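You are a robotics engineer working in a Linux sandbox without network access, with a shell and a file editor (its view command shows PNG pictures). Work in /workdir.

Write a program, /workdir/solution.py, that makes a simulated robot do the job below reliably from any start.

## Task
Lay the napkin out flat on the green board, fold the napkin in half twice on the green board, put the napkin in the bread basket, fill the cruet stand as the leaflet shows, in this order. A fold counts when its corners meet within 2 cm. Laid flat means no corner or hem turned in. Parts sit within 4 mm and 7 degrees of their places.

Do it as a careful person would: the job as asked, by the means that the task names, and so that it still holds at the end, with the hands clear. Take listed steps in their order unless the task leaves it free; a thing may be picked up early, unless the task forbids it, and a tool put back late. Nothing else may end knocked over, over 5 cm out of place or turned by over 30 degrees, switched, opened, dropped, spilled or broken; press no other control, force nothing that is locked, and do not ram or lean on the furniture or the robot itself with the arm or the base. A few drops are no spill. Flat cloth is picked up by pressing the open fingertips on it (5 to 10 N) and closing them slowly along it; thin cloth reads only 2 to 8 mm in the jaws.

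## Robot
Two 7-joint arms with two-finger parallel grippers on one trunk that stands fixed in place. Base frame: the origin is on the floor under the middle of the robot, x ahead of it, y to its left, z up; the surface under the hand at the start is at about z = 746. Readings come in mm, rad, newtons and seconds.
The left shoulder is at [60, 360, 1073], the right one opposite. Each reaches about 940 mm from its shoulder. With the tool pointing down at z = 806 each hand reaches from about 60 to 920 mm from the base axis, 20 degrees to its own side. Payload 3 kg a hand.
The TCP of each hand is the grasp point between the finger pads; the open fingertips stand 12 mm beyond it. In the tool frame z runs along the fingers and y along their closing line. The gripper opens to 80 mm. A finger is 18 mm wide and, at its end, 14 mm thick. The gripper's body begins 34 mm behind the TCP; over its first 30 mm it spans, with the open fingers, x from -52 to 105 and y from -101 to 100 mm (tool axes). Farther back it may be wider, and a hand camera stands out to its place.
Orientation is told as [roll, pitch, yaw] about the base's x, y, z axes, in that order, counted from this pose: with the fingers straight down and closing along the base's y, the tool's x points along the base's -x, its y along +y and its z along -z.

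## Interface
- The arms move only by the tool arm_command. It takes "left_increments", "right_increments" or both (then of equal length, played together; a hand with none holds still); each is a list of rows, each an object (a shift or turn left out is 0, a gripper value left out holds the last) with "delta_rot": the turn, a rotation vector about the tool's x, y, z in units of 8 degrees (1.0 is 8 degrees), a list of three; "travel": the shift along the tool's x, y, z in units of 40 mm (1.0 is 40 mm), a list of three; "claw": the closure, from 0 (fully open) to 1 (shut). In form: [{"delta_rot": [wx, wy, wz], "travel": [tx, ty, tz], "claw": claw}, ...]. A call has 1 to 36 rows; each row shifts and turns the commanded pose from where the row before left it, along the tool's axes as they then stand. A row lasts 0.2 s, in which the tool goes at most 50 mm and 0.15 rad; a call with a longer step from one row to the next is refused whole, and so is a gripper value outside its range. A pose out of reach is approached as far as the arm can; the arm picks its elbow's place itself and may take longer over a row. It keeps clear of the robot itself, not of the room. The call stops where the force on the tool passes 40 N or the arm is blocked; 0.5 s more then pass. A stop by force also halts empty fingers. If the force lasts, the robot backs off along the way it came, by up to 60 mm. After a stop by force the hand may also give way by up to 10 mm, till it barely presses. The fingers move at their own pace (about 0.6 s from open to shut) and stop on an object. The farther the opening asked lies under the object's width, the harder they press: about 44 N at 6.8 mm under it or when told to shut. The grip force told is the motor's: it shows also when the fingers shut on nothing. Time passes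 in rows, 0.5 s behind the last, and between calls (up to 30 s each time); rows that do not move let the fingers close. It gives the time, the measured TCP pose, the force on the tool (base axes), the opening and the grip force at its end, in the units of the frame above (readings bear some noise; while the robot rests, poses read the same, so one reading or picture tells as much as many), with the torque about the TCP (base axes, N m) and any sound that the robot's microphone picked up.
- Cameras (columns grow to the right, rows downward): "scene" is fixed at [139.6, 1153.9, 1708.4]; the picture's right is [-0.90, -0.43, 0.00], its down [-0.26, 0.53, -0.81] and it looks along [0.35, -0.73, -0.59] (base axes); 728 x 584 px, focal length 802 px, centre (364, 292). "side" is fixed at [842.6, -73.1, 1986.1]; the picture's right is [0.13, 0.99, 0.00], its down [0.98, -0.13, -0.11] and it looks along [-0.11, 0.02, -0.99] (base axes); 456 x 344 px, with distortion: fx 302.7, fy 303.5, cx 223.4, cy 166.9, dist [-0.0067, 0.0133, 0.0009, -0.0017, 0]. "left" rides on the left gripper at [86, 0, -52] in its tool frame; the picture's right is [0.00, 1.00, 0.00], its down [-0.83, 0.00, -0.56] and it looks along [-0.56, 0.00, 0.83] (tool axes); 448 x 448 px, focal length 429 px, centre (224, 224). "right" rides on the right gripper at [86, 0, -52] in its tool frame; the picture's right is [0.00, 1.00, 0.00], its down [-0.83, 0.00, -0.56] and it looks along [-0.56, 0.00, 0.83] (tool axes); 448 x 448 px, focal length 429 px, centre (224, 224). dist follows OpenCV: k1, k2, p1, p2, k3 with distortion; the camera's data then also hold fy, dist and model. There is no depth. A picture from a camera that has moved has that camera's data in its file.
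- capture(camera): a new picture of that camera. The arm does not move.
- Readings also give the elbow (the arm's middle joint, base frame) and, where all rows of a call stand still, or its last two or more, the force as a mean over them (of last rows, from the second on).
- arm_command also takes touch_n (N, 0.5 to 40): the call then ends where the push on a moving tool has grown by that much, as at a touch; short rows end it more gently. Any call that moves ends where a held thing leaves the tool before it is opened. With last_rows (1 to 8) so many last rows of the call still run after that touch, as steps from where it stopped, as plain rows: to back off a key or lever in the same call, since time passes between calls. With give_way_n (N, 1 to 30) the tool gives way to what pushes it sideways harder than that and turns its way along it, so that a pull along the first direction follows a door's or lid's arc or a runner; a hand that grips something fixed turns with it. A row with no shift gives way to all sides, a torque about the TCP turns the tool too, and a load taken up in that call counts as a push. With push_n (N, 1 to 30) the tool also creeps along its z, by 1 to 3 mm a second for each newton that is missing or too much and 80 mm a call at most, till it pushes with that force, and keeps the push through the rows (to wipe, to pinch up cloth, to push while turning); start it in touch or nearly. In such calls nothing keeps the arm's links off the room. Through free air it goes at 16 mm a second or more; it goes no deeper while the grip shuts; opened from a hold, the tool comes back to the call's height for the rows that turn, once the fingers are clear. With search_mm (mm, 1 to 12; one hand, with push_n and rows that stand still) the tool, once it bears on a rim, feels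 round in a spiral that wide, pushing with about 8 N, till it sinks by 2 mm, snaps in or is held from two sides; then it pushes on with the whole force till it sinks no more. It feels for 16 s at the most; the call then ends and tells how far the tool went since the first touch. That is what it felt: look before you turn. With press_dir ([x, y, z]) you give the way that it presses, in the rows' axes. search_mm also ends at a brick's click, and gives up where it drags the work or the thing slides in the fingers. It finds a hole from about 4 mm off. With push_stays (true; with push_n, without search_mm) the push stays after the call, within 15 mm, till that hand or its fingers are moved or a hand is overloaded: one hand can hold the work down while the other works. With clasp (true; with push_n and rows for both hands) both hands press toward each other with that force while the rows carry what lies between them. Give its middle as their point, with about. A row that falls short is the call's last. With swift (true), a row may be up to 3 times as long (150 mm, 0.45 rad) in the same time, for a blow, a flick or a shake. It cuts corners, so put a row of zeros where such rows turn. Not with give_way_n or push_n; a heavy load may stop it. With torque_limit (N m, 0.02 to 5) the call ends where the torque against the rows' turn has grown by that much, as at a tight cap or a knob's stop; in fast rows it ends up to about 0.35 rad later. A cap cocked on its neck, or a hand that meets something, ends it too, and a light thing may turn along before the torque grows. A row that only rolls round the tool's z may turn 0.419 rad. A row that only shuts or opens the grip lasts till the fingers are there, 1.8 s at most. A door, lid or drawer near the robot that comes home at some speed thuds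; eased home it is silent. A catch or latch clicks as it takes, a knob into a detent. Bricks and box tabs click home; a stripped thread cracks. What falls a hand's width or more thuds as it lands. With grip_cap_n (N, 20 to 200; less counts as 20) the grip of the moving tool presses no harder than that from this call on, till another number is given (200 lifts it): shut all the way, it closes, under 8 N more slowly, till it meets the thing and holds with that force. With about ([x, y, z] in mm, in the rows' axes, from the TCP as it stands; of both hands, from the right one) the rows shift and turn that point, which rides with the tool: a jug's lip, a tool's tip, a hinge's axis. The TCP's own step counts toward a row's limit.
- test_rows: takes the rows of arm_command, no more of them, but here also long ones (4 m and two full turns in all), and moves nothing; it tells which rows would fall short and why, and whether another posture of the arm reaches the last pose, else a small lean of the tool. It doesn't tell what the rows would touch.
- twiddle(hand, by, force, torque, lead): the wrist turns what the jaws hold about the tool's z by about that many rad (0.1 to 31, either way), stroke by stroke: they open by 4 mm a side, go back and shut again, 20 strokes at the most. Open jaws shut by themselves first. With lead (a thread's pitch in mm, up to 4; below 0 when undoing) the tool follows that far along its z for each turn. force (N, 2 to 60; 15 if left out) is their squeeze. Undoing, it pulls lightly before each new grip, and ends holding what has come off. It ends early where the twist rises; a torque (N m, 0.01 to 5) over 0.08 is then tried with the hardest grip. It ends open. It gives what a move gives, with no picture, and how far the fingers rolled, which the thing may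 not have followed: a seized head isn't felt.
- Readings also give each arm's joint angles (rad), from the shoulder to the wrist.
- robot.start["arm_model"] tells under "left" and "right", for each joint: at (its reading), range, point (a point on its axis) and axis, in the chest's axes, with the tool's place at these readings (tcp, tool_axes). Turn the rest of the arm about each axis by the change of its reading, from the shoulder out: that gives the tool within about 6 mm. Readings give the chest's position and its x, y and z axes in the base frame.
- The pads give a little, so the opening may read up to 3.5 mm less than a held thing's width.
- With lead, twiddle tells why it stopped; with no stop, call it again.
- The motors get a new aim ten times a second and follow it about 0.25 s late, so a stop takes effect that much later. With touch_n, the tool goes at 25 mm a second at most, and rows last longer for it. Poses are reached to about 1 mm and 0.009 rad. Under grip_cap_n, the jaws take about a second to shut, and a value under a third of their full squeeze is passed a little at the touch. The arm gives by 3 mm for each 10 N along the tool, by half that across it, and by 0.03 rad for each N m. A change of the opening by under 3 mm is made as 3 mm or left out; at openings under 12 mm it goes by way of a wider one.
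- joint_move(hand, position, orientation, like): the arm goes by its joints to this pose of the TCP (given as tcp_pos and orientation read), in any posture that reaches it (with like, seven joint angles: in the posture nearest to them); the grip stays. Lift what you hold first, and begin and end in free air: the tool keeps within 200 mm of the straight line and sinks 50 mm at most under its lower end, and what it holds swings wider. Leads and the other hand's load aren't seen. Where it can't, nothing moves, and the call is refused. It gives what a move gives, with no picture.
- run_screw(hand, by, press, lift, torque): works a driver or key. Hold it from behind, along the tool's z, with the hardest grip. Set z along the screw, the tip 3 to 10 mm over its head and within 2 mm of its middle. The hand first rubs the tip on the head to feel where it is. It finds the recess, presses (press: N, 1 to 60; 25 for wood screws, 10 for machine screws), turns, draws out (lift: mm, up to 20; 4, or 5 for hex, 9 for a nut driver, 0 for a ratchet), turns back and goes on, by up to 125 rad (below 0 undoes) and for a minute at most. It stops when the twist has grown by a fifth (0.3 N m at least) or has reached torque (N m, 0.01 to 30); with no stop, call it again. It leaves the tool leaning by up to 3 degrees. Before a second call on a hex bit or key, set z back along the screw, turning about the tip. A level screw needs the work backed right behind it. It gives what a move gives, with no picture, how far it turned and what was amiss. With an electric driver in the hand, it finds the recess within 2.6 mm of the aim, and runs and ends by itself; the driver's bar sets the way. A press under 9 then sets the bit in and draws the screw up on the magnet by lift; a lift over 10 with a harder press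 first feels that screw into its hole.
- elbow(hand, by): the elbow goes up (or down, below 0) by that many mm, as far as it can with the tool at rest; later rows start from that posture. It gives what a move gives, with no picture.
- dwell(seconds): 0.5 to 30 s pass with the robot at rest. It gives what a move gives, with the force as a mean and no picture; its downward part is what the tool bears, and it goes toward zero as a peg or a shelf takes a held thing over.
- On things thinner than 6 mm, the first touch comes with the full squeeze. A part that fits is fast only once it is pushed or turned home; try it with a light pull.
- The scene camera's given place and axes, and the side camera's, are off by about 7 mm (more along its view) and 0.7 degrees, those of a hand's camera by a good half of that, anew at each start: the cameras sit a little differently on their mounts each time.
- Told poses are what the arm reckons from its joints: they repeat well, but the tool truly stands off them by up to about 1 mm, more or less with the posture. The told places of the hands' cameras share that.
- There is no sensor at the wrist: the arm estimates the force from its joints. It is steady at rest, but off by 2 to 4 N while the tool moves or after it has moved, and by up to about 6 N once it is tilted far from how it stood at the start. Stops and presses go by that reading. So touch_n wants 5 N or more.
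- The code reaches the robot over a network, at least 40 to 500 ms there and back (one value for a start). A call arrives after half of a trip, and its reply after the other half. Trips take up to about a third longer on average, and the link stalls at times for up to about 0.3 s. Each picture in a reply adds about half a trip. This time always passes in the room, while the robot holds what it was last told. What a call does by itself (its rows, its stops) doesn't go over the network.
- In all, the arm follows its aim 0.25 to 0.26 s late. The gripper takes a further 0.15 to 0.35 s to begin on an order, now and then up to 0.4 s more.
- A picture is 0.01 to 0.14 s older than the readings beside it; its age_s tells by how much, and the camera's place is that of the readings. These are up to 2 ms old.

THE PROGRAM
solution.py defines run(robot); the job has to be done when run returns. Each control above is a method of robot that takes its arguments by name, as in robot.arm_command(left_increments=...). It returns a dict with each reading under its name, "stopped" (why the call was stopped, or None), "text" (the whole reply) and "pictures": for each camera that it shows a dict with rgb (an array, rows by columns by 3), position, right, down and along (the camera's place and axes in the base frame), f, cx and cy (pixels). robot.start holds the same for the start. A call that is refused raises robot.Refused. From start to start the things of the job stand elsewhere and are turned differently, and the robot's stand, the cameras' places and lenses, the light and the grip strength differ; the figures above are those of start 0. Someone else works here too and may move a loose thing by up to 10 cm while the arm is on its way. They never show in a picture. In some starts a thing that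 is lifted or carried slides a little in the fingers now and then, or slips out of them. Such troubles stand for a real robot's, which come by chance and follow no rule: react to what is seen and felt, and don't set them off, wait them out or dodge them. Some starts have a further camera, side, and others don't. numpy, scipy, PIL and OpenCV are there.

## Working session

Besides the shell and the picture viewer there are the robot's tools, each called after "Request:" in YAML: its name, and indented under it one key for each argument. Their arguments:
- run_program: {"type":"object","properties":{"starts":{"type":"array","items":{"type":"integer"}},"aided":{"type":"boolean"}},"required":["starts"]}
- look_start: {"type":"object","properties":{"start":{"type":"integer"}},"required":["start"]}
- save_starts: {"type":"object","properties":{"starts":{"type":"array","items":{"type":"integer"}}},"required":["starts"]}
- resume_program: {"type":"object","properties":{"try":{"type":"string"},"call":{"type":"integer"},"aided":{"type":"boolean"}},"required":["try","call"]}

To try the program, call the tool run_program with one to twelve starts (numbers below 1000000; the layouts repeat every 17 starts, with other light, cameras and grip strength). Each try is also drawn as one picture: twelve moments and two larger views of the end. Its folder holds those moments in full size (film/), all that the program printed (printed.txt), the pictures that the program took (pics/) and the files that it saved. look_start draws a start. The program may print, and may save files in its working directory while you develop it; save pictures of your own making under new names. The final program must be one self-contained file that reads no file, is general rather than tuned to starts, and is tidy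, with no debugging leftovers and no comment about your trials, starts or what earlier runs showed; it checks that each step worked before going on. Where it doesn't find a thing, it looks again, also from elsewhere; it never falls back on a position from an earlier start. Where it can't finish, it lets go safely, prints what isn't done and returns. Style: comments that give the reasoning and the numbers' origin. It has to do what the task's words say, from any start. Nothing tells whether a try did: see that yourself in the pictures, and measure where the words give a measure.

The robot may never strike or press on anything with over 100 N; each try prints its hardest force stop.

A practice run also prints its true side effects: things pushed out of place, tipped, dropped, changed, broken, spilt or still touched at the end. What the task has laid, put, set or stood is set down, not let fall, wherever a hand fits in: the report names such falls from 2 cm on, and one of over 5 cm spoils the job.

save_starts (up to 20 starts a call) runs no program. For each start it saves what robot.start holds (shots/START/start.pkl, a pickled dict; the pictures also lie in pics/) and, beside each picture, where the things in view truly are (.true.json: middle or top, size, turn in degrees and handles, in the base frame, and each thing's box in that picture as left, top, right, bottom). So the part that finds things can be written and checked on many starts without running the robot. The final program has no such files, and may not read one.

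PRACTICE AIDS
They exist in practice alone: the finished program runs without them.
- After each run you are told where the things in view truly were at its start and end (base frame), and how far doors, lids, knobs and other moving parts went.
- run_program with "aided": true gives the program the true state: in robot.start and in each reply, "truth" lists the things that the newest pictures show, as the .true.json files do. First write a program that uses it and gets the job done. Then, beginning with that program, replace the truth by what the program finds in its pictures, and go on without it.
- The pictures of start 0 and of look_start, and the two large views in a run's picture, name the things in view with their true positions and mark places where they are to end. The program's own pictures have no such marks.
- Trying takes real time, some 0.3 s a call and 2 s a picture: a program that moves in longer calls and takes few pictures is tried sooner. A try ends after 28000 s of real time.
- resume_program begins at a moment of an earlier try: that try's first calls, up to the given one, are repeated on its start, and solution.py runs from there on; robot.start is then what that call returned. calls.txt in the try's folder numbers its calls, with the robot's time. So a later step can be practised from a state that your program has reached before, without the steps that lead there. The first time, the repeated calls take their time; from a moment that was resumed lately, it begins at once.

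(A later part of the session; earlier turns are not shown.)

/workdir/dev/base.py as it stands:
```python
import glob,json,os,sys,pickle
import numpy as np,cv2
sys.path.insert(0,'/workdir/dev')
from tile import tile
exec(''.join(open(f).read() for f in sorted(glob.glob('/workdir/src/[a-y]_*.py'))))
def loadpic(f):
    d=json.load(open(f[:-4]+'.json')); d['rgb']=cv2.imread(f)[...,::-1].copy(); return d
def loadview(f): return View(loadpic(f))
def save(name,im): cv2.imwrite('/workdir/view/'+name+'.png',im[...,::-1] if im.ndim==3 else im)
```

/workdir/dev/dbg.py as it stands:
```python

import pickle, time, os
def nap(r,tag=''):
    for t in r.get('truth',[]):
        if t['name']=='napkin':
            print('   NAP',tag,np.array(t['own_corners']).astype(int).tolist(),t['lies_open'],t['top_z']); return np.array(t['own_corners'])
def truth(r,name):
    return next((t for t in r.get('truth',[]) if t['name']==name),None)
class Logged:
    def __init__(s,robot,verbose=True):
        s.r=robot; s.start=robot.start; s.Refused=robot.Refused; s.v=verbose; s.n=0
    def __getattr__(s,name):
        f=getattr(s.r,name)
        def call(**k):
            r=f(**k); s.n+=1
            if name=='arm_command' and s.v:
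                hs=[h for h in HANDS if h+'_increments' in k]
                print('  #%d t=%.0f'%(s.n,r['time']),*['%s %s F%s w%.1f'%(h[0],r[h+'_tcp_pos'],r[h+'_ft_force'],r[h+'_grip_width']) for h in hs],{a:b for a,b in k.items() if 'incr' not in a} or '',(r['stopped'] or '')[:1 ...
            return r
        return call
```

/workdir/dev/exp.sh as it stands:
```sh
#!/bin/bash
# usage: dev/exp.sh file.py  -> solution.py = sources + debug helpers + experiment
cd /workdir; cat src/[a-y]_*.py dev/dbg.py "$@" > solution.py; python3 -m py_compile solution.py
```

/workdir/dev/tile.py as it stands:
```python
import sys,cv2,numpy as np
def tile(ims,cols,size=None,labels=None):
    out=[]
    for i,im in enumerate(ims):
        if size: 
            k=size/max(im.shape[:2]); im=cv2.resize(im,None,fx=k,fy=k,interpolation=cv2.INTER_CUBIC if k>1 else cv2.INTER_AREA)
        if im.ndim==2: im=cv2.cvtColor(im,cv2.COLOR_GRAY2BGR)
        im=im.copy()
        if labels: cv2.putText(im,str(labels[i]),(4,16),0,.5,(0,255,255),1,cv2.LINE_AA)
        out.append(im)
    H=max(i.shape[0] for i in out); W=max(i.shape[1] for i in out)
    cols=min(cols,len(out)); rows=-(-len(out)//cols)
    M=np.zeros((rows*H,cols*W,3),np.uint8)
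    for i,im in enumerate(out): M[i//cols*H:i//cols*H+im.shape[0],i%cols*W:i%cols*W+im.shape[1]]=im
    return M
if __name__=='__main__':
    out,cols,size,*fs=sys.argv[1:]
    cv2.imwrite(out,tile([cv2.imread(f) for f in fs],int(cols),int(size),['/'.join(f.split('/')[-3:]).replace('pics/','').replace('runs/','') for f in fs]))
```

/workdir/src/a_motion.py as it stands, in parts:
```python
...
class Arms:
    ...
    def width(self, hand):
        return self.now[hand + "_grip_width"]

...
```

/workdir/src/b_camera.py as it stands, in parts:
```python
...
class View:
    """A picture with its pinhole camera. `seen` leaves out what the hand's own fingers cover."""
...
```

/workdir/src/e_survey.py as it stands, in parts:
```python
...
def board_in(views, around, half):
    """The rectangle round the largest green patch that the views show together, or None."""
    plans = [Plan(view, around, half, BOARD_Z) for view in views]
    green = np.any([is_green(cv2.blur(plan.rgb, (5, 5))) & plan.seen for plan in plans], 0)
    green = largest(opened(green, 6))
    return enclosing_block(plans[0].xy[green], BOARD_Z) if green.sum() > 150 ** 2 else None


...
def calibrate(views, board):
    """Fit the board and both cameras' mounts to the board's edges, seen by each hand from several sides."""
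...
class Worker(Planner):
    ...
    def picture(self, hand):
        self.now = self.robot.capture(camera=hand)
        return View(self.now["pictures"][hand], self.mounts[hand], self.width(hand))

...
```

Request:
run_program:
  starts: [18,21,25,27,30,33]
  aided: true

```text
start 18: the program crashed; ended at 9 s after 3 calls; force stops 0; side effects: none; picture: runs/057_start18/film.png
truly, at the start (base frame, mm): napkin middle [517.0, -332.0, 754.0], its own corners [[572.0, -309.0, 740.0], [622.0, -347.0, 741.0], [497.0, -435.0, 741.0], [394.0, -251.0, 741.0]], 38% lying open; green board top [595.0, -10.0, 746.0], turned 90.0 degrees; bread basket top [823.0, -386.0, 745.0], turned -80.0 degrees; cruet stand middle [721.0, 329.0, 796.0], turned -103.0 degrees; oil cruet middle [627.0, 480.0, 810.0], turned 80.0 degrees; chilli oil bottle middle [576.0, 228.0, 789.0], turned 62.0 degrees; vinegar cruet middle [504.0, 257.0, 810.0], turned 108.0 degrees; salt shaker middle [414.0, 334.0, 773.0], turned -135.0 degrees; toothpick holder middle [581.0, 392.0, 771.0], turned 175.0 degrees; pepper shaker middle [517.0, 369.0, 773.0], turned 29.0 degrees; cruet stand leaflet middle [940.0, 272.0, 873.0], turned -89.0 degrees
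truly, at the end (base frame, mm): napkin middle [517.0, -332.0, 754.0], its own corners [[572.0, -309.0, 740.0], [622.0, -347.0, 741.0], [497.0, -435.0, 741.0], [394.0, -251.0, 741.0]], 38% lying open; green board top [595.0, -10.0, 746.0], turned 90.0 degrees; bread basket top [823.0, -386.0, 745.0], turned -80.0 degrees; cruet stand middle [721.0, 329.0, 796.0], turned -103.0 degrees; oil cruet middle [627.0, 480.0, 810.0], turned 80.0 degrees; chilli oil bottle middle [576.0, 228.0, 789.0], turned 62.0 degrees; vinegar cruet middle [504.0, 257.0, 810.0], turned 108.0 degrees; salt shaker middle [414.0, 334.0, 773.0], turned -135.0 degrees; toothpick holder middle [581.0, 392.0, 771.0], turned 175.0 degrees; pepper shaker middle [517.0, 369.0, 773.0], turned 29.0 degrees
Traceback (most recent call last):
  File "solution.py", line 756, in run
    A.survey(); B=A.board; np.set_printoptions(precision=2,suppress=True); print(A.mounts,B.centre,B.yaw,B.half,A.now['time'])
    ~~~~~~~~^^
  File "solution.py", line 595, in survey
    self.board = self.find_board()
                 ~~~~~~~~~~~~~~~^^
  File "solution.py", line 586, in find_board
    guess = board_in([self.look("right", on_level(spot, BOARD_Z) - [15, 0, 0], 520, 180)], spot, 400)
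                      ~~~~~~~~~^^^^^^^^^^^^^^^^^^^^^^^^^^^^^^^^^^^^^^^^^^^^^^^^^^^^^^^^^
  File "solution.py", line 570, in look
    return self.picture(hand)
           ~~~~~~~~~~~~^^^^^^
  File "solution.py", line 754, in picture
    v=orig(h); log.append(dict(tag=tag,hand=h,pic=A.now['pictures'][h],truth=A.now['truth'])); return v
  File "solution.py", line 560, in picture
    return View(self.now["pictures"][hand], self.mounts[hand], self.width(hand))
                                                               ~~~~~~~~~~^^^^^^
  File "solution.py", line 94, in width
    return self.now[hand + "_grip_width"]
           ~~~~~~~~^^^^^^^^^^^^^^^^^^^^^^
KeyError: 'right_grip_width'

start 21: the program crashed; ended at 9 s after 3 calls; force stops 0; side effects: none; picture: runs/057_start21/film.png
truly, at the start (base frame, mm): napkin middle [497.0, -403.0, 755.0], its own corners [[542.0, -359.0, 741.0], [592.0, -427.0, 747.0], [527.0, -515.0, 741.0], [419.0, -317.0, 741.0]], 31% lying open; green board top [545.0, -60.0, 746.0], turned 90.0 degrees; bread basket top [844.0, -408.0, 745.0], turned -91.0 degrees; cruet stand middle [630.0, 273.0, 796.0], turned -90.0 degrees; oil cruet middle [438.0, 336.0, 810.0], turned 83.0 degrees; chilli oil bottle middle [513.0, 284.0, 789.0], turned -121.0 degrees; vinegar cruet middle [620.0, 450.0, 810.0], turned -85.0 degrees; salt shaker middle [517.0, 190.0, 773.0], turned -171.0 degrees; toothpick holder middle [549.0, 451.0, 771.0], turned -160.0 degrees; pepper shaker middle [424.0, 243.0, 773.0], turned 43.0 degrees; cruet stand leaflet middle [865.0, 140.0, 873.0], turned -87.0 degrees
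truly, at the end (base frame, mm): napkin middle [497.0, -403.0, 755.0], its own corners [[542.0, -359.0, 741.0], [592.0, -427.0, 747.0], [527.0, -515.0, 741.0], [419.0, -317.0, 741.0]], 31% lying open; green board top [545.0, -60.0, 746.0], turned 90.0 degrees; bread basket top [844.0, -408.0, 745.0], turned -91.0 degrees; cruet stand middle [630.0, 273.0, 796.0], turned -90.0 degrees; oil cruet middle [438.0, 336.0, 810.0], turned 83.0 degrees; chilli oil bottle middle [513.0, 284.0, 789.0], turned -121.0 degrees; vinegar cruet middle [620.0, 450.0, 810.0], turned -85.0 degrees; salt shaker middle [517.0, 190.0, 773.0], turned -171.0 degrees; toothpick holder middle [549.0, 451.0, 771.0], turned -160.0 degrees; pepper shaker middle [424.0, 243.0, 773.0], turned 43.0 degrees
Traceback (most recent call last):
  File "solution.py", line 756, in run
    A.survey(); B=A.board; np.set_printoptions(precision=2,suppress=True); print(A.mounts,B.centre,B.yaw,B.half,A.now['time'])
    ~~~~~~~~^^
  File "solution.py", line 595, in survey
    self.board = self.find_board()
                 ~~~~~~~~~~~~~~~^^
  File "solution.py", line 586, in find_board
    guess = board_in([self.look("right", on_level(spot, BOARD_Z) - [15, 0, 0], 520, 180)], spot, 400)
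                      ~~~~~~~~~^^^^^^^^^^^^^^^^^^^^^^^^^^^^^^^^^^^^^^^^^^^^^^^^^^^^^^^^^
  File "solution.py", line 570, in look
    return self.picture(hand)
           ~~~~~~~~~~~~^^^^^^
  File "solution.py", line 754, in picture
    v=orig(h); log.append(dict(tag=tag,hand=h,pic=A.now['pictures'][h],truth=A.now['truth'])); return v
  File "solution.py", line 560, in picture
    return View(self.now["pictures"][hand], self.mounts[hand], self.width(hand))
                                                               ~~~~~~~~~~^^^^^^
  File "solution.py", line 94, in width
    return self.now[hand + "_grip_width"]
           ~~~~~~~~^^^^^^^^^^^^^^^^^^^^^^
KeyError: 'right_grip_width'

start 25: the program crashed; ended at 10 s after 3 calls; force stops 0; side effects: none; picture: runs/057_start25/film.png
truly, at the start (base frame, mm): napkin middle [607.0, -441.0, 756.0], its own corners [[656.0, -415.0, 741.0], [699.0, -469.0, 749.0], [631.0, -557.0, 741.0], [491.0, -367.0, 743.0]], 32% lying open; green board top [695.0, -60.0, 746.0], turned 90.0 degrees; bread basket top [930.0, -409.0, 745.0], turned -93.0 degrees; cruet stand middle [802.0, 292.0, 796.0], turned -20.0 degrees; oil cruet middle [637.0, 192.0, 810.0], turned 117.0 degrees; chilli oil bottle middle [563.0, 221.0, 789.0], turned 71.0 degrees; vinegar cruet middle [582.0, 325.0, 810.0], turned -96.0 degrees; salt shaker middle [634.0, 258.0, 773.0], turned -62.0 degrees; toothpick holder middle [822.0, 442.0, 771.0], turned -64.0 degrees; pepper shaker middle [703.0, 167.0, 773.0], turned -72.0 degrees
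truly, at the end (base frame, mm): napkin middle [607.0, -441.0, 756.0], its own corners [[656.0, -415.0, 741.0], [699.0, -469.0, 749.0], [631.0, -557.0, 741.0], [491.0, -367.0, 743.0]], 32% lying open; green board top [695.0, -60.0, 746.0], turned 90.0 degrees; bread basket top [930.0, -409.0, 745.0], turned -93.0 degrees; cruet stand middle [802.0, 292.0, 796.0], turned -20.0 degrees; oil cruet middle [637.0, 192.0, 810.0], turned 117.0 degrees; chilli oil bottle middle [563.0, 221.0, 789.0], turned 71.0 degrees; vinegar cruet middle [582.0, 325.0, 810.0], turned -96.0 degrees; salt shaker middle [634.0, 258.0, 773.0], turned -62.0 degrees; toothpick holder middle [822.0, 442.0, 771.0], turned -64.0 degrees; pepper shaker middle [703.0, 167.0, 773.0], turned -72.0 degrees
Traceback (most recent call last):
  File "solution.py", line 756, in run
    A.survey(); B=A.board; np.set_printoptions(precision=2,suppress=True); print(A.mounts,B.centre,B.yaw,B.half,A.now['time'])
    ~~~~~~~~^^
  File "solution.py", line 595, in survey
    self.board = self.find_board()
                 ~~~~~~~~~~~~~~~^^
  File "solution.py", line 586, in find_board
    guess = board_in([self.look("right", on_level(spot, BOARD_Z) - [15, 0, 0], 520, 180)], spot, 400)
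                      ~~~~~~~~~^^^^^^^^^^^^^^^^^^^^^^^^^^^^^^^^^^^^^^^^^^^^^^^^^^^^^^^^^
  File "solution.py", line 570, in look
    return self.picture(hand)
           ~~~~~~~~~~~~^^^^^^
  File "solution.py", line 754, in picture
    v=orig(h); log.append(dict(tag=tag,hand=h,pic=A.now['pictures'][h],truth=A.now['truth'])); return v
  File "solution.py", line 560, in picture
    return View(self.now["pictures"][hand], self.mounts[hand], self.width(hand))
                                                               ~~~~~~~~~~^^^^^^
  File "solution.py", line 94, in width
    return self.now[hand + "_grip_width"]
           ~~~~~~~~^^^^^^^^^^^^^^^^^^^^^^
KeyError: 'right_grip_width'

start 27: the program crashed; ended at 10 s after 3 calls; force stops 0; side effects: none; picture: runs/057_start27/film.png
truly, at the start (base frame, mm): napkin middle [404.0, -350.0, 756.0], its own corners [[445.0, -323.0, 741.0], [507.0, -377.0, 742.0], [435.0, -461.0, 741.0], [297.0, -278.0, 741.0]], 28% lying open; green board top [495.0, -10.0, 746.0], turned 90.0 degrees; bread basket top [742.0, -357.0, 745.0], turned -70.0 degrees; cruet stand middle [601.0, 306.0, 796.0], turned 109.0 degrees; oil cruet middle [494.0, 487.0, 810.0], turned 157.0 degrees; chilli oil bottle middle [312.0, 235.0, 789.0], turned -155.0 degrees; vinegar cruet middle [318.0, 295.0, 810.0], turned -21.0 degrees; salt shaker middle [368.0, 222.0, 773.0], turned 136.0 degrees; toothpick holder middle [398.0, 298.0, 771.0], turned -5.0 degrees; pepper shaker middle [375.0, 361.0, 773.0], turned -111.0 degrees; cruet stand leaflet middle [807.0, 253.0, 873.0], turned -87.0 degrees; bread basket middle [742.0, -357.0, 760.0], turned -70.0 degrees
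truly, at the end (base frame, mm): napkin middle [404.0, -350.0, 756.0], its own corners [[445.0, -323.0, 741.0], [507.0, -377.0, 742.0], [435.0, -461.0, 741.0], [297.0, -278.0, 741.0]], 28% lying open; green board top [495.0, -10.0, 746.0], turned 90.0 degrees; bread basket top [742.0, -357.0, 745.0], turned -70.0 degrees; cruet stand middle [601.0, 306.0, 796.0], turned 109.0 degrees; oil cruet middle [494.0, 487.0, 810.0], turned 157.0 degrees; chilli oil bottle middle [312.0, 235.0, 789.0], turned -155.0 degrees; vinegar cruet middle [318.0, 295.0, 810.0], turned -21.0 degrees; salt shaker middle [368.0, 222.0, 773.0], turned 136.0 degrees; toothpick holder middle [398.0, 298.0, 771.0], turned -5.0 degrees; pepper shaker middle [375.0, 361.0, 773.0], turned -111.0 degrees
Traceback (most recent call last):
  File "solution.py", line 756, in run
    A.survey(); B=A.board; np.set_printoptions(precision=2,suppress=True); print(A.mounts,B.centre,B.yaw,B.half,A.now['time'])
    ~~~~~~~~^^
  File "solution.py", line 595, in survey
    self.board = self.find_board()
                 ~~~~~~~~~~~~~~~^^
  File "solution.py", line 586, in find_board
    guess = board_in([self.look("right", on_level(spot, BOARD_Z) - [15, 0, 0], 520, 180)], spot, 400)
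                      ~~~~~~~~~^^^^^^^^^^^^^^^^^^^^^^^^^^^^^^^^^^^^^^^^^^^^^^^^^^^^^^^^^
  File "solution.py", line 570, in look
    return self.picture(hand)
           ~~~~~~~~~~~~^^^^^^
  File "solution.py", line 754, in picture
    v=orig(h); log.append(dict(tag=tag,hand=h,pic=A.now['pictures'][h],truth=A.now['truth'])); return v
  File "solution.py", line 560, in picture
    return View(self.now["pictures"][hand], self.mounts[hand], self.width(hand))
                                                               ~~~~~~~~~~^^^^^^
  File "solution.py", line 94, in width
    return self.now[hand + "_grip_width"]
           ~~~~~~~~^^^^^^^^^^^^^^^^^^^^^^
KeyError: 'right_grip_width'

start 30: the program crashed; ended at 9 s after 3 calls; force stops 0; side effects: none; picture: runs/057_start30/film.png
truly, at the start (base frame, mm): napkin middle [546.0, -239.0, 755.0], its own corners [[583.0, -184.0, 741.0], [628.0, -329.0, 741.0], [531.0, -365.0, 741.0], [430.0, -168.0, 741.0]], 36% lying open; green board top [595.0, 90.0, 746.0], turned 90.0 degrees; bread basket top [823.0, -304.0, 745.0], turned -77.0 degrees; cruet stand middle [701.0, 411.0, 796.0], turned -15.0 degrees; oil cruet middle [442.0, 412.0, 810.0], turned -151.0 degrees; chilli oil bottle middle [776.0, 553.0, 789.0], turned -111.0 degrees; vinegar cruet middle [550.0, 389.0, 810.0], turned -152.0 degrees; salt shaker middle [478.0, 319.0, 773.0], turned 144.0 degrees; toothpick holder middle [391.0, 322.0, 771.0], turned -107.0 degrees; pepper shaker middle [565.0, 469.0, 773.0], turned 9.0 degrees; bread basket middle [823.0, -304.0, 760.0], turned -77.0 degrees
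truly, at the end (base frame, mm): napkin middle [546.0, -239.0, 755.0], its own corners [[583.0, -184.0, 741.0], [628.0, -329.0, 741.0], [531.0, -365.0, 741.0], [430.0, -168.0, 741.0]], 36% lying open; green board top [595.0, 90.0, 746.0], turned 90.0 degrees; bread basket top [823.0, -304.0, 745.0], turned -77.0 degrees; cruet stand middle [701.0, 411.0, 796.0], turned -15.0 degrees; oil cruet middle [442.0, 412.0, 810.0], turned -151.0 degrees; chilli oil bottle middle [776.0, 553.0, 789.0], turned -111.0 degrees; vinegar cruet middle [550.0, 389.0, 810.0], turned -152.0 degrees; salt shaker middle [478.0, 319.0, 773.0], turned 144.0 degrees; toothpick holder middle [391.0, 322.0, 771.0], turned -107.0 degrees; pepper shaker middle [565.0, 469.0, 773.0], turned 9.0 degrees
Traceback (most recent call last):
  File "solution.py", line 756, in run
    A.survey(); B=A.board; np.set_printoptions(precision=2,suppress=True); print(A.mounts,B.centre,B.yaw,B.half,A.now['time'])
    ~~~~~~~~^^
  File "solution.py", line 595, in survey
    self.board = self.find_board()
                 ~~~~~~~~~~~~~~~^^
  File "solution.py", line 586, in find_board
    guess = board_in([self.look("right", on_level(spot, BOARD_Z) - [15, 0, 0], 520, 180)], spot, 400)
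                      ~~~~~~~~~^^^^^^^^^^^^^^^^^^^^^^^^^^^^^^^^^^^^^^^^^^^^^^^^^^^^^^^^^
  File "solution.py", line 570, in look
    return self.picture(hand)
           ~~~~~~~~~~~~^^^^^^
  File "solution.py", line 754, in picture
    v=orig(h); log.append(dict(tag=tag,hand=h,pic=A.now['pictures'][h],truth=A.now['truth'])); return v
  File "solution.py", line 560, in picture
    return View(self.now["pictures"][hand], self.mounts[hand], self.width(hand))
                                                               ~~~~~~~~~~^^^^^^
  File "solution.py", line 94, in width
    return self.now[hand + "_grip_width"]
           ~~~~~~~~^^^^^^^^^^^^^^^^^^^^^^
KeyError: 'right_grip_width'

start 33: the program crashed; ended at 8 s after 3 calls; force stops 0; side effects: none; picture: runs/057_start33/film.png
truly, at the start (base frame, mm): napkin middle [571.0, -259.0, 756.0], its own corners [[596.0, -230.0, 741.0], [670.0, -297.0, 741.0], [579.0, -342.0, 741.0], [483.0, -182.0, 741.0]], 28% lying open; green board top [645.0, 90.0, 746.0], turned 90.0 degrees; bread basket top [896.0, -248.0, 745.0], turned -67.0 degrees; cruet stand middle [776.0, 441.0, 796.0], turned -65.0 degrees; oil cruet middle [616.0, 487.0, 810.0], turned -84.0 degrees; chilli oil bottle middle [486.0, 433.0, 789.0], turned -134.0 degrees; vinegar cruet middle [518.0, 325.0, 810.0], turned -37.0 degrees; salt shaker middle [595.0, 378.0, 773.0], turned 79.0 degrees; toothpick holder middle [441.0, 320.0, 771.0], turned 23.0 degrees; pepper shaker middle [642.0, 602.0, 773.0], turned -170.0 degrees; bread basket middle [896.0, -248.0, 760.0], turned -67.0 degrees
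truly, at the end (base frame, mm): napkin middle [571.0, -259.0, 756.0], its own corners [[596.0, -230.0, 741.0], [670.0, -297.0, 741.0], [579.0, -342.0, 741.0], [483.0, -182.0, 741.0]], 28% lying open; green board top [645.0, 90.0, 746.0], turned 90.0 degrees; bread basket top [896.0, -248.0, 745.0], turned -67.0 degrees; cruet stand middle [776.0, 441.0, 796.0], turned -65.0 degrees; oil cruet middle [616.0, 487.0, 810.0], turned -84.0 degrees; chilli oil bottle middle [486.0, 433.0, 789.0], turned -134.0 degrees; vinegar cruet middle [518.0, 325.0, 810.0], turned -37.0 degrees; salt shaker middle [595.0, 378.0, 773.0], turned 79.0 degrees; toothpick holder middle [441.0, 320.0, 771.0], turned 23.0 degrees; pepper shaker middle [642.0, 602.0, 773.0], turned -170.0 degrees
Traceback (most recent call last):
  File "solution.py", line 756, in run
    A.survey(); B=A.board; np.set_printoptions(precision=2,suppress=True); print(A.mounts,B.centre,B.yaw,B.half,A.now['time'])
    ~~~~~~~~^^
  File "solution.py", line 595, in survey
    self.board = self.find_board()
                 ~~~~~~~~~~~~~~~^^
  File "solution.py", line 586, in find_board
    guess = board_in([self.look("right", on_level(spot, BOARD_Z) - [15, 0, 0], 520, 180)], spot, 400)
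                      ~~~~~~~~~^^^^^^^^^^^^^^^^^^^^^^^^^^^^^^^^^^^^^^^^^^^^^^^^^^^^^^^^^
  File "solution.py", line 570, in look
    return self.picture(hand)
           ~~~~~~~~~~~~^^^^^^
  File "solution.py", line 754, in picture
    v=orig(h); log.append(dict(tag=tag,hand=h,pic=A.now['pictures'][h],truth=A.now['truth'])); return v
  File "solution.py", line 560, in picture
    return View(self.now["pictures"][hand], self.mounts[hand], self.width(hand))
                                                               ~~~~~~~~~~^^^^^^
  File "solution.py", line 94, in width
    return self.now[hand + "_grip_width"]
           ~~~~~~~~^^^^^^^^^^^^^^^^^^^^^^
KeyError: 'right_grip_width'
```

```bash
cd /workdir; python3 - <<'EOF'
s=open('src/e_survey.py').read()
s=s.replace('''        self.now = self.robot.capture(camera=hand)
        return View(self.now["pictures"][hand], self.mounts[hand], self.width(hand))''','''        return View(self.robot.capture(camera=hand)["pictures"][hand], self.mounts[hand], self.width(hand))''')
open('src/e_survey.py','w').write(s)
s=open('dev/dbg.py').read()
s=s.replace("r=f(**k); s.n+=1","r=f(**k); s.n+=1; s.last=r")
open('dev/dbg.py','w').write(s)
s=open('dev/z1.py').read()
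s=s.replace("A.now['pictures'][h],truth=A.now['truth']","robot.last['pictures'][h],truth=robot.last['truth'],width=A.width(h)")
open('dev/z1.py','w').write(s)
EOF
dev/exp.sh dev/y_common.py dev/z1.py
```

```text
(no output)
```

Request:
run_program:
  starts: [25]
  aided: true

```text
start 25: the program ran to its end; ended at 115 s after 58 calls; force stops 0; side effects: none; picture: runs/058_start25/film.png
truly, at the start (base frame, mm): napkin middle [607.0, -441.0, 756.0], its own corners [[656.0, -415.0, 741.0], [699.0, -469.0, 749.0], [631.0, -557.0, 741.0], [491.0, -367.0, 743.0]], 32% lying open; green board top [695.0, -60.0, 746.0], turned 90.0 degrees; bread basket top [930.0, -409.0, 745.0], turned -93.0 degrees; cruet stand middle [802.0, 292.0, 796.0], turned -20.0 degrees; oil cruet middle [637.0, 192.0, 810.0], turned 117.0 degrees; chilli oil bottle middle [563.0, 221.0, 789.0], turned 71.0 degrees; vinegar cruet middle [582.0, 325.0, 810.0], turned -96.0 degrees; salt shaker middle [634.0, 258.0, 773.0], turned -62.0 degrees; toothpick holder middle [822.0, 442.0, 771.0], turned -64.0 degrees; pepper shaker middle [703.0, 167.0, 773.0], turned -72.0 degrees
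truly, at the end (base frame, mm): napkin middle [607.0, -441.0, 756.0], its own corners [[656.0, -415.0, 741.0], [699.0, -469.0, 749.0], [631.0, -557.0, 741.0], [491.0, -367.0, 743.0]], 32% lying open; green board top [695.0, -60.0, 746.0], turned 90.0 degrees; bread basket top [930.0, -409.0, 745.0], turned -93.0 degrees; cruet stand middle [802.0, 292.0, 796.0], turned -20.0 degrees; oil cruet middle [637.0, 192.0, 810.0], turned 117.0 degrees; chilli oil bottle middle [563.0, 221.0, 789.0], turned 71.0 degrees; vinegar cruet middle [582.0, 325.0, 810.0], turned -96.0 degrees; salt shaker middle [634.0, 258.0, 773.0], turned -62.0 degrees; toothpick holder middle [822.0, 442.0, 771.0], turned -64.0 degrees; pepper shaker middle [703.0, 167.0, 773.0], turned -72.0 degrees; cruet stand leaflet middle [1032.0, 272.0, 873.0], turned -94.0 degrees
{'left': array([-0.45, -0.  , -3.26, -0.14, -0.08, -0.13]), 'right': array([-1.57, -1.89, -1.77,  0.22, -0.08,  0.04])} [694.24 -50.09] 0.09700810327993861 [205.25 220.05] 64.3
```

```bash
cd /workdir; P=runs/058_start25/pics; python3 dev/tile.py view/a.png 7 270 $(ls $P/*_right.png $P/*_left.png | grep -v /000 | sort)
```

```text
(no output)
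```

View /workdir/view/a.png

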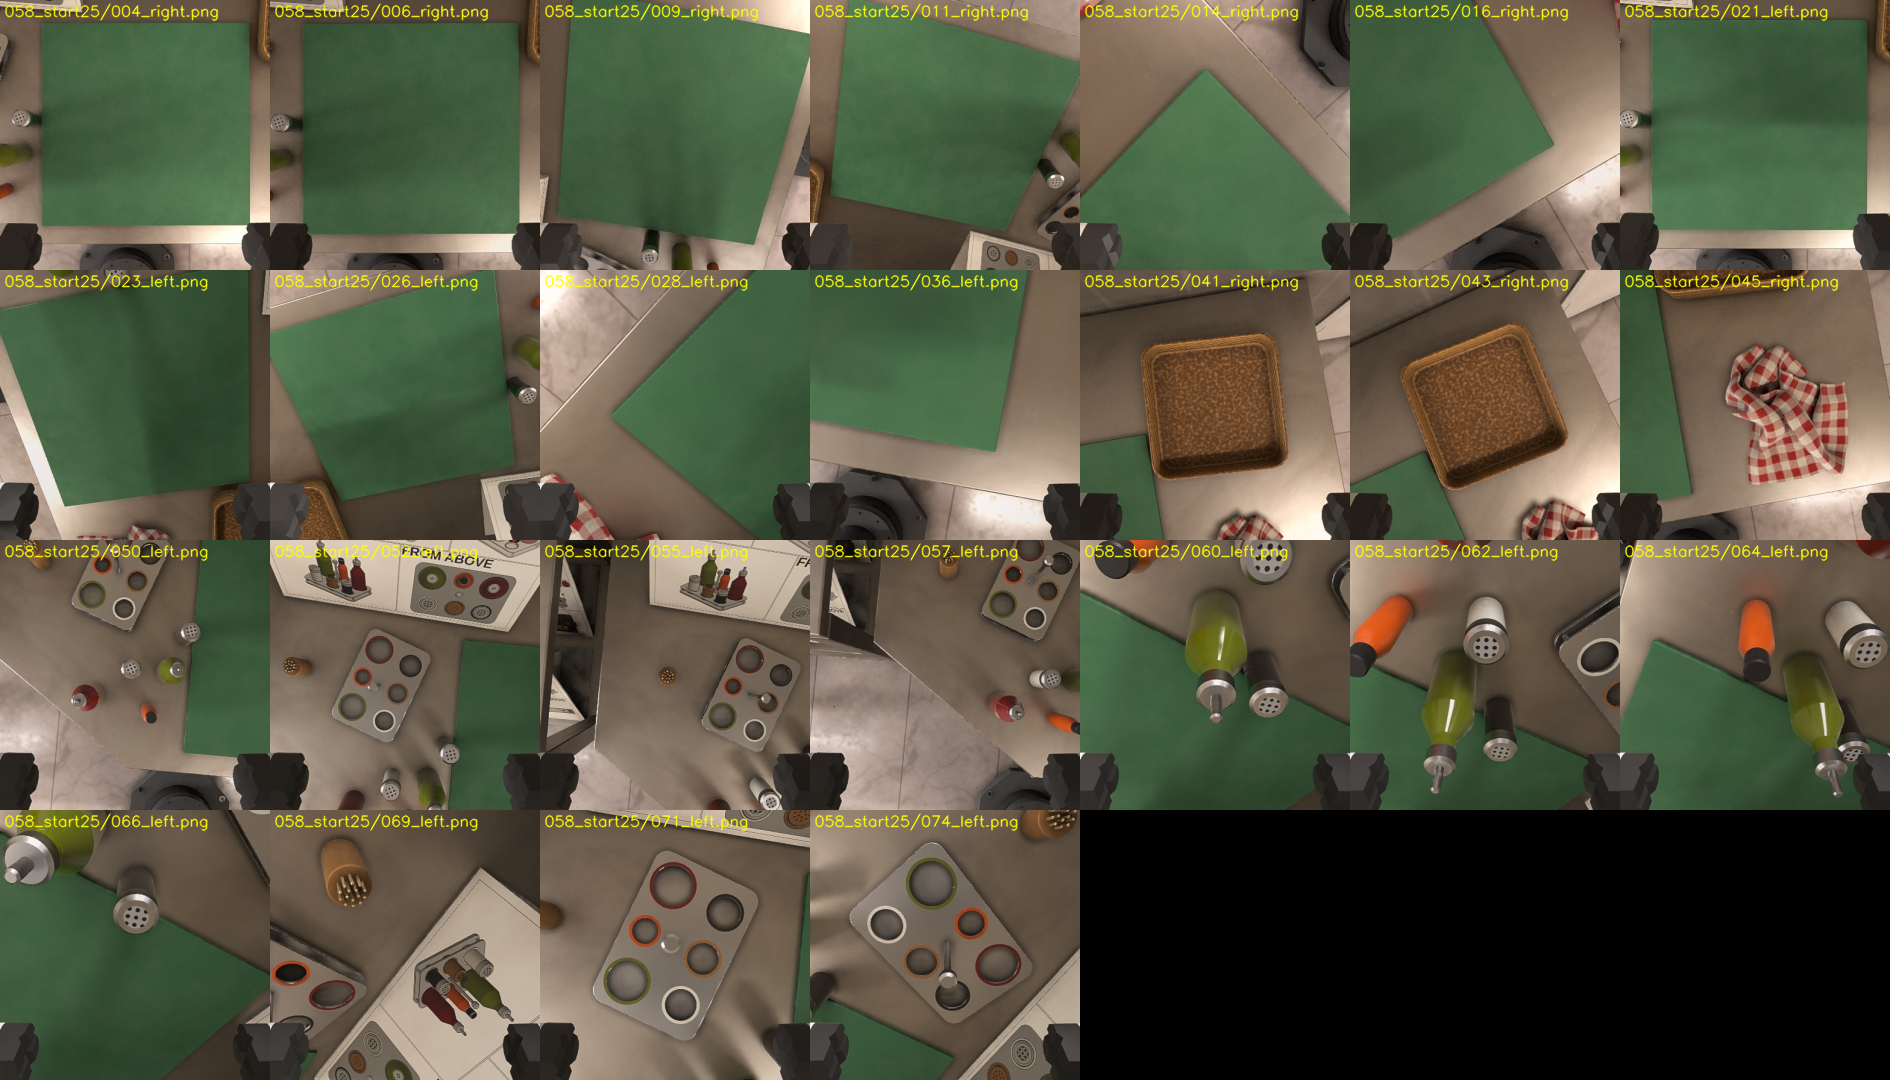

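```bash
cd /workdir; sed -i 's/green = largest(opened(green, 6))/green = largest(opened(closed(green, 3), 28))/' src/e_survey.py; cat > dev/t2.py <<'EOF'
from base import *
np.set_printoptions(precision=2,suppress=True)
def load(d):
    D=pickle.load(open(d+'/log.pkl','rb'))
    V=[(l['hand'],View(l['pic'],opening=80)) for l in D['log'] if l['tag']=='cal']
    T=D['truth']; B=board_in([V[-11][1]],T['green board']['top'][:2],400)
    m,b=calibrate(V[-10:],B); D['mounts']=m; D['B']=b; D['B0']=B
    D['V']=lambda tag:[View(l['pic'],m[l['hand']],80) for l in D['log'] if l['tag']==tag]
    return D
if __name__=='__main__':
  for d in sys.argv[1:]:
    D=load(d); print(d,D['B0'].half,D['mounts'],D['B'].centre-D['truth']['green board']['top'][:2],D['B'].half)
EOF
cd dev; python3 t2.py ../runs/058_start25; cd ..; dev/exp.sh dev/y_common.py dev/z1.py
```

```text
../runs/058_start25 [203.  208.5] {'left': array([-0.41, -0.06, -2.8 , -0.14, -0.09, -0.13]), 'right': array([-1.55, -1.79, -1.24,  0.24, -0.1 ,  0.05])} [-0.74  0.11] [205.05 210.06]
```

Request:
run_program:
  starts: [21,27,30,33,19]
  aided: true

```text
start 21: the program ran to its end; ended at 117 s after 56 calls; force stops 0; side effects: none; picture: runs/059_start21/film.png
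truly, at the start (base frame, mm): napkin middle [497.0, -403.0, 755.0], its own corners [[542.0, -359.0, 741.0], [592.0, -427.0, 747.0], [527.0, -515.0, 741.0], [419.0, -317.0, 741.0]], 31% lying open; green board top [545.0, -60.0, 746.0], turned 90.0 degrees; bread basket top [844.0, -408.0, 745.0], turned -91.0 degrees; cruet stand middle [630.0, 273.0, 796.0], turned -90.0 degrees; oil cruet middle [438.0, 336.0, 810.0], turned 83.0 degrees; chilli oil bottle middle [513.0, 284.0, 789.0], turned -121.0 degrees; vinegar cruet middle [620.0, 450.0, 810.0], turned -85.0 degrees; salt shaker middle [517.0, 190.0, 773.0], turned -171.0 degrees; toothpick holder middle [549.0, 451.0, 771.0], turned -160.0 degrees; pepper shaker middle [424.0, 243.0, 773.0], turned 43.0 degrees; cruet stand leaflet middle [865.0, 140.0, 873.0], turned -87.0 degrees
truly, at the end (base frame, mm): napkin middle [497.0, -403.0, 755.0], its own corners [[542.0, -359.0, 741.0], [592.0, -427.0, 747.0], [527.0, -515.0, 741.0], [419.0, -317.0, 741.0]], 31% lying open; green board top [545.0, -60.0, 746.0], turned 90.0 degrees; bread basket top [844.0, -408.0, 745.0], turned -91.0 degrees; cruet stand middle [630.0, 273.0, 796.0], turned -90.0 degrees; oil cruet middle [438.0, 336.0, 810.0], turned 83.0 degrees; chilli oil bottle middle [513.0, 284.0, 789.0], turned -121.0 degrees; vinegar cruet middle [620.0, 450.0, 810.0], turned -85.0 degrees; salt shaker middle [517.0, 190.0, 773.0], turned -171.0 degrees; toothpick holder middle [549.0, 451.0, 771.0], turned -160.0 degrees; pepper shaker middle [424.0, 243.0, 773.0], turned 43.0 degrees; cruet stand leaflet middle [865.0, 140.0, 873.0], turned -87.0 degrees
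{'left': array([-0.05,  1.93,  1.15, -0.18, -0.7 , -0.1 ]), 'right': array([-0.26,  4.39,  3.52, -0.4 , -0.36,  0.3 ])} [544.59 -61.78] 0.043155639081685467 [205.04 209.98] 63.0

start 27: the program crashed; ended at 52 s after 28 calls; force stops 0; side effects: none; picture: runs/059_start27/film.png
truly, at the start (base frame, mm): napkin middle [404.0, -350.0, 756.0], its own corners [[445.0, -323.0, 741.0], [507.0, -377.0, 742.0], [435.0, -461.0, 741.0], [297.0, -278.0, 741.0]], 28% lying open; green board top [495.0, -10.0, 746.0], turned 90.0 degrees; bread basket top [742.0, -357.0, 745.0], turned -70.0 degrees; cruet stand middle [601.0, 306.0, 796.0], turned 109.0 degrees; oil cruet middle [494.0, 487.0, 810.0], turned 157.0 degrees; chilli oil bottle middle [312.0, 235.0, 789.0], turned -155.0 degrees; vinegar cruet middle [318.0, 295.0, 810.0], turned -21.0 degrees; salt shaker middle [368.0, 222.0, 773.0], turned 136.0 degrees; toothpick holder middle [398.0, 298.0, 771.0], turned -5.0 degrees; pepper shaker middle [375.0, 361.0, 773.0], turned -111.0 degrees; cruet stand leaflet middle [807.0, 253.0, 873.0], turned -87.0 degrees; bread basket middle [742.0, -357.0, 760.0], turned -70.0 degrees
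truly, at the end (base frame, mm): napkin middle [404.0, -350.0, 756.0], its own corners [[445.0, -323.0, 741.0], [507.0, -377.0, 742.0], [435.0, -461.0, 741.0], [297.0, -278.0, 741.0]], 28% lying open; green board top [495.0, -10.0, 746.0], turned 90.0 degrees; bread basket top [742.0, -357.0, 745.0], turned -70.0 degrees; cruet stand middle [601.0, 306.0, 796.0], turned 109.0 degrees; oil cruet middle [494.0, 487.0, 810.0], turned 157.0 degrees; chilli oil bottle middle [312.0, 235.0, 789.0], turned -155.0 degrees; vinegar cruet middle [318.0, 295.0, 810.0], turned -21.0 degrees; salt shaker middle [368.0, 222.0, 773.0], turned 136.0 degrees; toothpick holder middle [398.0, 298.0, 771.0], turned -5.0 degrees; pepper shaker middle [375.0, 361.0, 773.0], turned -111.0 degrees
Traceback (most recent call last):
  File "solution.py", line 755, in run
    A.survey(); B=A.board; np.set_printoptions(precision=2,suppress=True); print(A.mounts,B.centre,B.yaw,B.half,A.now['time'])
    ~~~~~~~~^^
  File "solution.py", line 600, in survey
    views.append((hand, self.look(hand, on_level(self.board.world(local), BOARD_Z), distance, yaw * side, slant)))
                        ~~~~~~~~~^^^^^^^^^^^^^^^^^^^^^^^^^^^^^^^^^^^^^^^^^^^^^^^^^^^^^^^^^^^^^^^^^^^^^^^^^^^^^^^
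  File "solution.py", line 570, in look
    raise GiveUp(f"the {hand} hand finds no place to look from")
<run_path>.GiveUp: the left hand finds no place to look from

start 30: the program ran to its end; ended at 118 s after 54 calls; force stops 0; side effects: none; picture: runs/059_start30/film.png
truly, at the start (base frame, mm): napkin middle [546.0, -239.0, 755.0], its own corners [[583.0, -184.0, 741.0], [628.0, -329.0, 741.0], [531.0, -365.0, 741.0], [430.0, -168.0, 741.0]], 36% lying open; green board top [595.0, 90.0, 746.0], turned 90.0 degrees; bread basket top [823.0, -304.0, 745.0], turned -77.0 degrees; cruet stand middle [701.0, 411.0, 796.0], turned -15.0 degrees; oil cruet middle [442.0, 412.0, 810.0], turned -151.0 degrees; chilli oil bottle middle [776.0, 553.0, 789.0], turned -111.0 degrees; vinegar cruet middle [550.0, 389.0, 810.0], turned -152.0 degrees; salt shaker middle [478.0, 319.0, 773.0], turned 144.0 degrees; toothpick holder middle [391.0, 322.0, 771.0], turned -107.0 degrees; pepper shaker middle [565.0, 469.0, 773.0], turned 9.0 degrees; bread basket middle [823.0, -304.0, 760.0], turned -77.0 degrees
truly, at the end (base frame, mm): napkin middle [546.0, -239.0, 755.0], its own corners [[583.0, -184.0, 741.0], [628.0, -329.0, 741.0], [531.0, -365.0, 741.0], [430.0, -168.0, 741.0]], 36% lying open; green board top [595.0, 90.0, 746.0], turned 90.0 degrees; bread basket top [823.0, -304.0, 745.0], turned -77.0 degrees; cruet stand middle [701.0, 411.0, 796.0], turned -15.0 degrees; oil cruet middle [442.0, 412.0, 810.0], turned -151.0 degrees; chilli oil bottle middle [776.0, 553.0, 789.0], turned -111.0 degrees; vinegar cruet middle [550.0, 389.0, 810.0], turned -152.0 degrees; salt shaker middle [478.0, 319.0, 773.0], turned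 144.0 degrees; toothpick holder middle [391.0, 322.0, 771.0], turned -107.0 degrees; pepper shaker middle [565.0, 469.0, 773.0], turned 9.0 degrees; cruet stand leaflet middle [936.0, 445.0, 873.0], turned -90.0 degrees
{'left': array([  0.87,   1.02, -15.59,  -0.3 ,   0.21,   0.33]), 'right': array([-2.32,  3.32, -1.27, -0.46, -0.1 , -0.35])} [595.72  90.32] -0.07073472260267434 [204.91 209.98] 58.6

start 33: the program ran to its end; ended at 107 s after 54 calls; force stops 0; side effects: none; picture: runs/059_start33/film.png
truly, at the start (base frame, mm): napkin middle [571.0, -259.0, 756.0], its own corners [[596.0, -230.0, 741.0], [670.0, -297.0, 741.0], [579.0, -342.0, 741.0], [483.0, -182.0, 741.0]], 28% lying open; green board top [645.0, 90.0, 746.0], turned 90.0 degrees; bread basket top [896.0, -248.0, 745.0], turned -67.0 degrees; cruet stand middle [776.0, 441.0, 796.0], turned -65.0 degrees; oil cruet middle [616.0, 487.0, 810.0], turned -84.0 degrees; chilli oil bottle middle [486.0, 433.0, 789.0], turned -134.0 degrees; vinegar cruet middle [518.0, 325.0, 810.0], turned -37.0 degrees; salt shaker middle [595.0, 378.0, 773.0], turned 79.0 degrees; toothpick holder middle [441.0, 320.0, 771.0], turned 23.0 degrees; pepper shaker middle [642.0, 602.0, 773.0], turned -170.0 degrees; bread basket middle [896.0, -248.0, 760.0], turned -67.0 degrees
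truly, at the end (base frame, mm): napkin middle [571.0, -259.0, 756.0], its own corners [[596.0, -230.0, 741.0], [670.0, -297.0, 741.0], [579.0, -342.0, 741.0], [483.0, -182.0, 741.0]], 28% lying open; green board top [645.0, 90.0, 746.0], turned 90.0 degrees; bread basket top [896.0, -248.0, 745.0], turned -67.0 degrees; cruet stand middle [776.0, 441.0, 796.0], turned -65.0 degrees; oil cruet middle [616.0, 487.0, 810.0], turned -84.0 degrees; chilli oil bottle middle [486.0, 433.0, 789.0], turned -134.0 degrees; vinegar cruet middle [518.0, 325.0, 810.0], turned -37.0 degrees; salt shaker middle [595.0, 378.0, 773.0], turned 79.0 degrees; toothpick holder middle [441.0, 320.0, 771.0], turned 23.0 degrees; pepper shaker middle [642.0, 602.0, 773.0], turned -170.0 degrees; cruet stand leaflet middle [988.0, 351.0, 873.0], turned -90.0 degrees
{'left': array([ 0.34,  3.13,  7.92,  0.09, -0.1 ,  0.08]), 'right': array([ 1.57,  0.84, -4.45,  0.12,  0.2 , -0.08])} [644.55  90.42] 0.009553395555923518 [205.08 210.08] 54.5

start 19: the program ran to its end; ended at 105 s after 54 calls; force stops 0; side effects: none; picture: runs/059_start19/film.png
truly, at the start (base frame, mm): napkin middle [583.0, -438.0, 754.0], its own corners [[635.0, -415.0, 741.0], [669.0, -494.0, 741.0], [517.0, -598.0, 741.0], [518.0, -307.0, 743.0]], 41% lying open; green board top [645.0, -60.0, 746.0], turned 90.0 degrees; bread basket top [864.0, -440.0, 745.0], turned -100.0 degrees; cruet stand middle [769.0, 334.0, 796.0], turned -94.0 degrees; oil cruet middle [606.0, 317.0, 810.0], turned 13.0 degrees; chilli oil bottle middle [558.0, 375.0, 789.0], turned -102.0 degrees; vinegar cruet middle [568.0, 180.0, 810.0], turned -47.0 degrees; salt shaker middle [675.0, 189.0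, 773.0], turned -64.0 degrees; toothpick holder middle [649.0, 467.0, 771.0], turned 41.0 degrees; pepper shaker middle [465.0, 177.0, 773.0], turned -46.0 degrees; bread basket middle [864.0, -440.0, 760.0], turned -100.0 degrees; cruet stand leaflet middle [973.0, 258.0, 873.0], turned -90.0 degrees
truly, at the end (base frame, mm): napkin middle [583.0, -438.0, 754.0], its own corners [[635.0, -415.0, 741.0], [669.0, -494.0, 741.0], [517.0, -598.0, 741.0], [518.0, -307.0, 743.0]], 41% lying open; green board top [645.0, -60.0, 746.0], turned 90.0 degrees; bread basket top [864.0, -440.0, 745.0], turned -100.0 degrees; cruet stand middle [769.0, 334.0, 796.0], turned -94.0 degrees; oil cruet middle [606.0, 317.0, 810.0], turned 13.0 degrees; chilli oil bottle middle [558.0, 375.0, 789.0], turned -102.0 degrees; vinegar cruet middle [568.0, 180.0, 810.0], turned -47.0 degrees; salt shaker middle [675.0, 189.0, 773.0], turned -64.0 degrees; toothpick holder middle [649.0, 467.0, 771.0], turned 41.0 degrees; pepper shaker middle [465.0, 177.0, 773.0], turned -46.0 degrees; cruet stand leaflet middle [973.0, 258.0, 873.0], turned -90.0 degrees
{'left': array([-2.22,  4.02,  3.7 , -0.17, -0.05, -0.35]), 'right': array([ 6.34, -3.3 ,  1.39, -0.37,  0.05,  0.07])} [643.77 -59.83] -0.06732833424243452 [204.87 209.96] 56.1
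```

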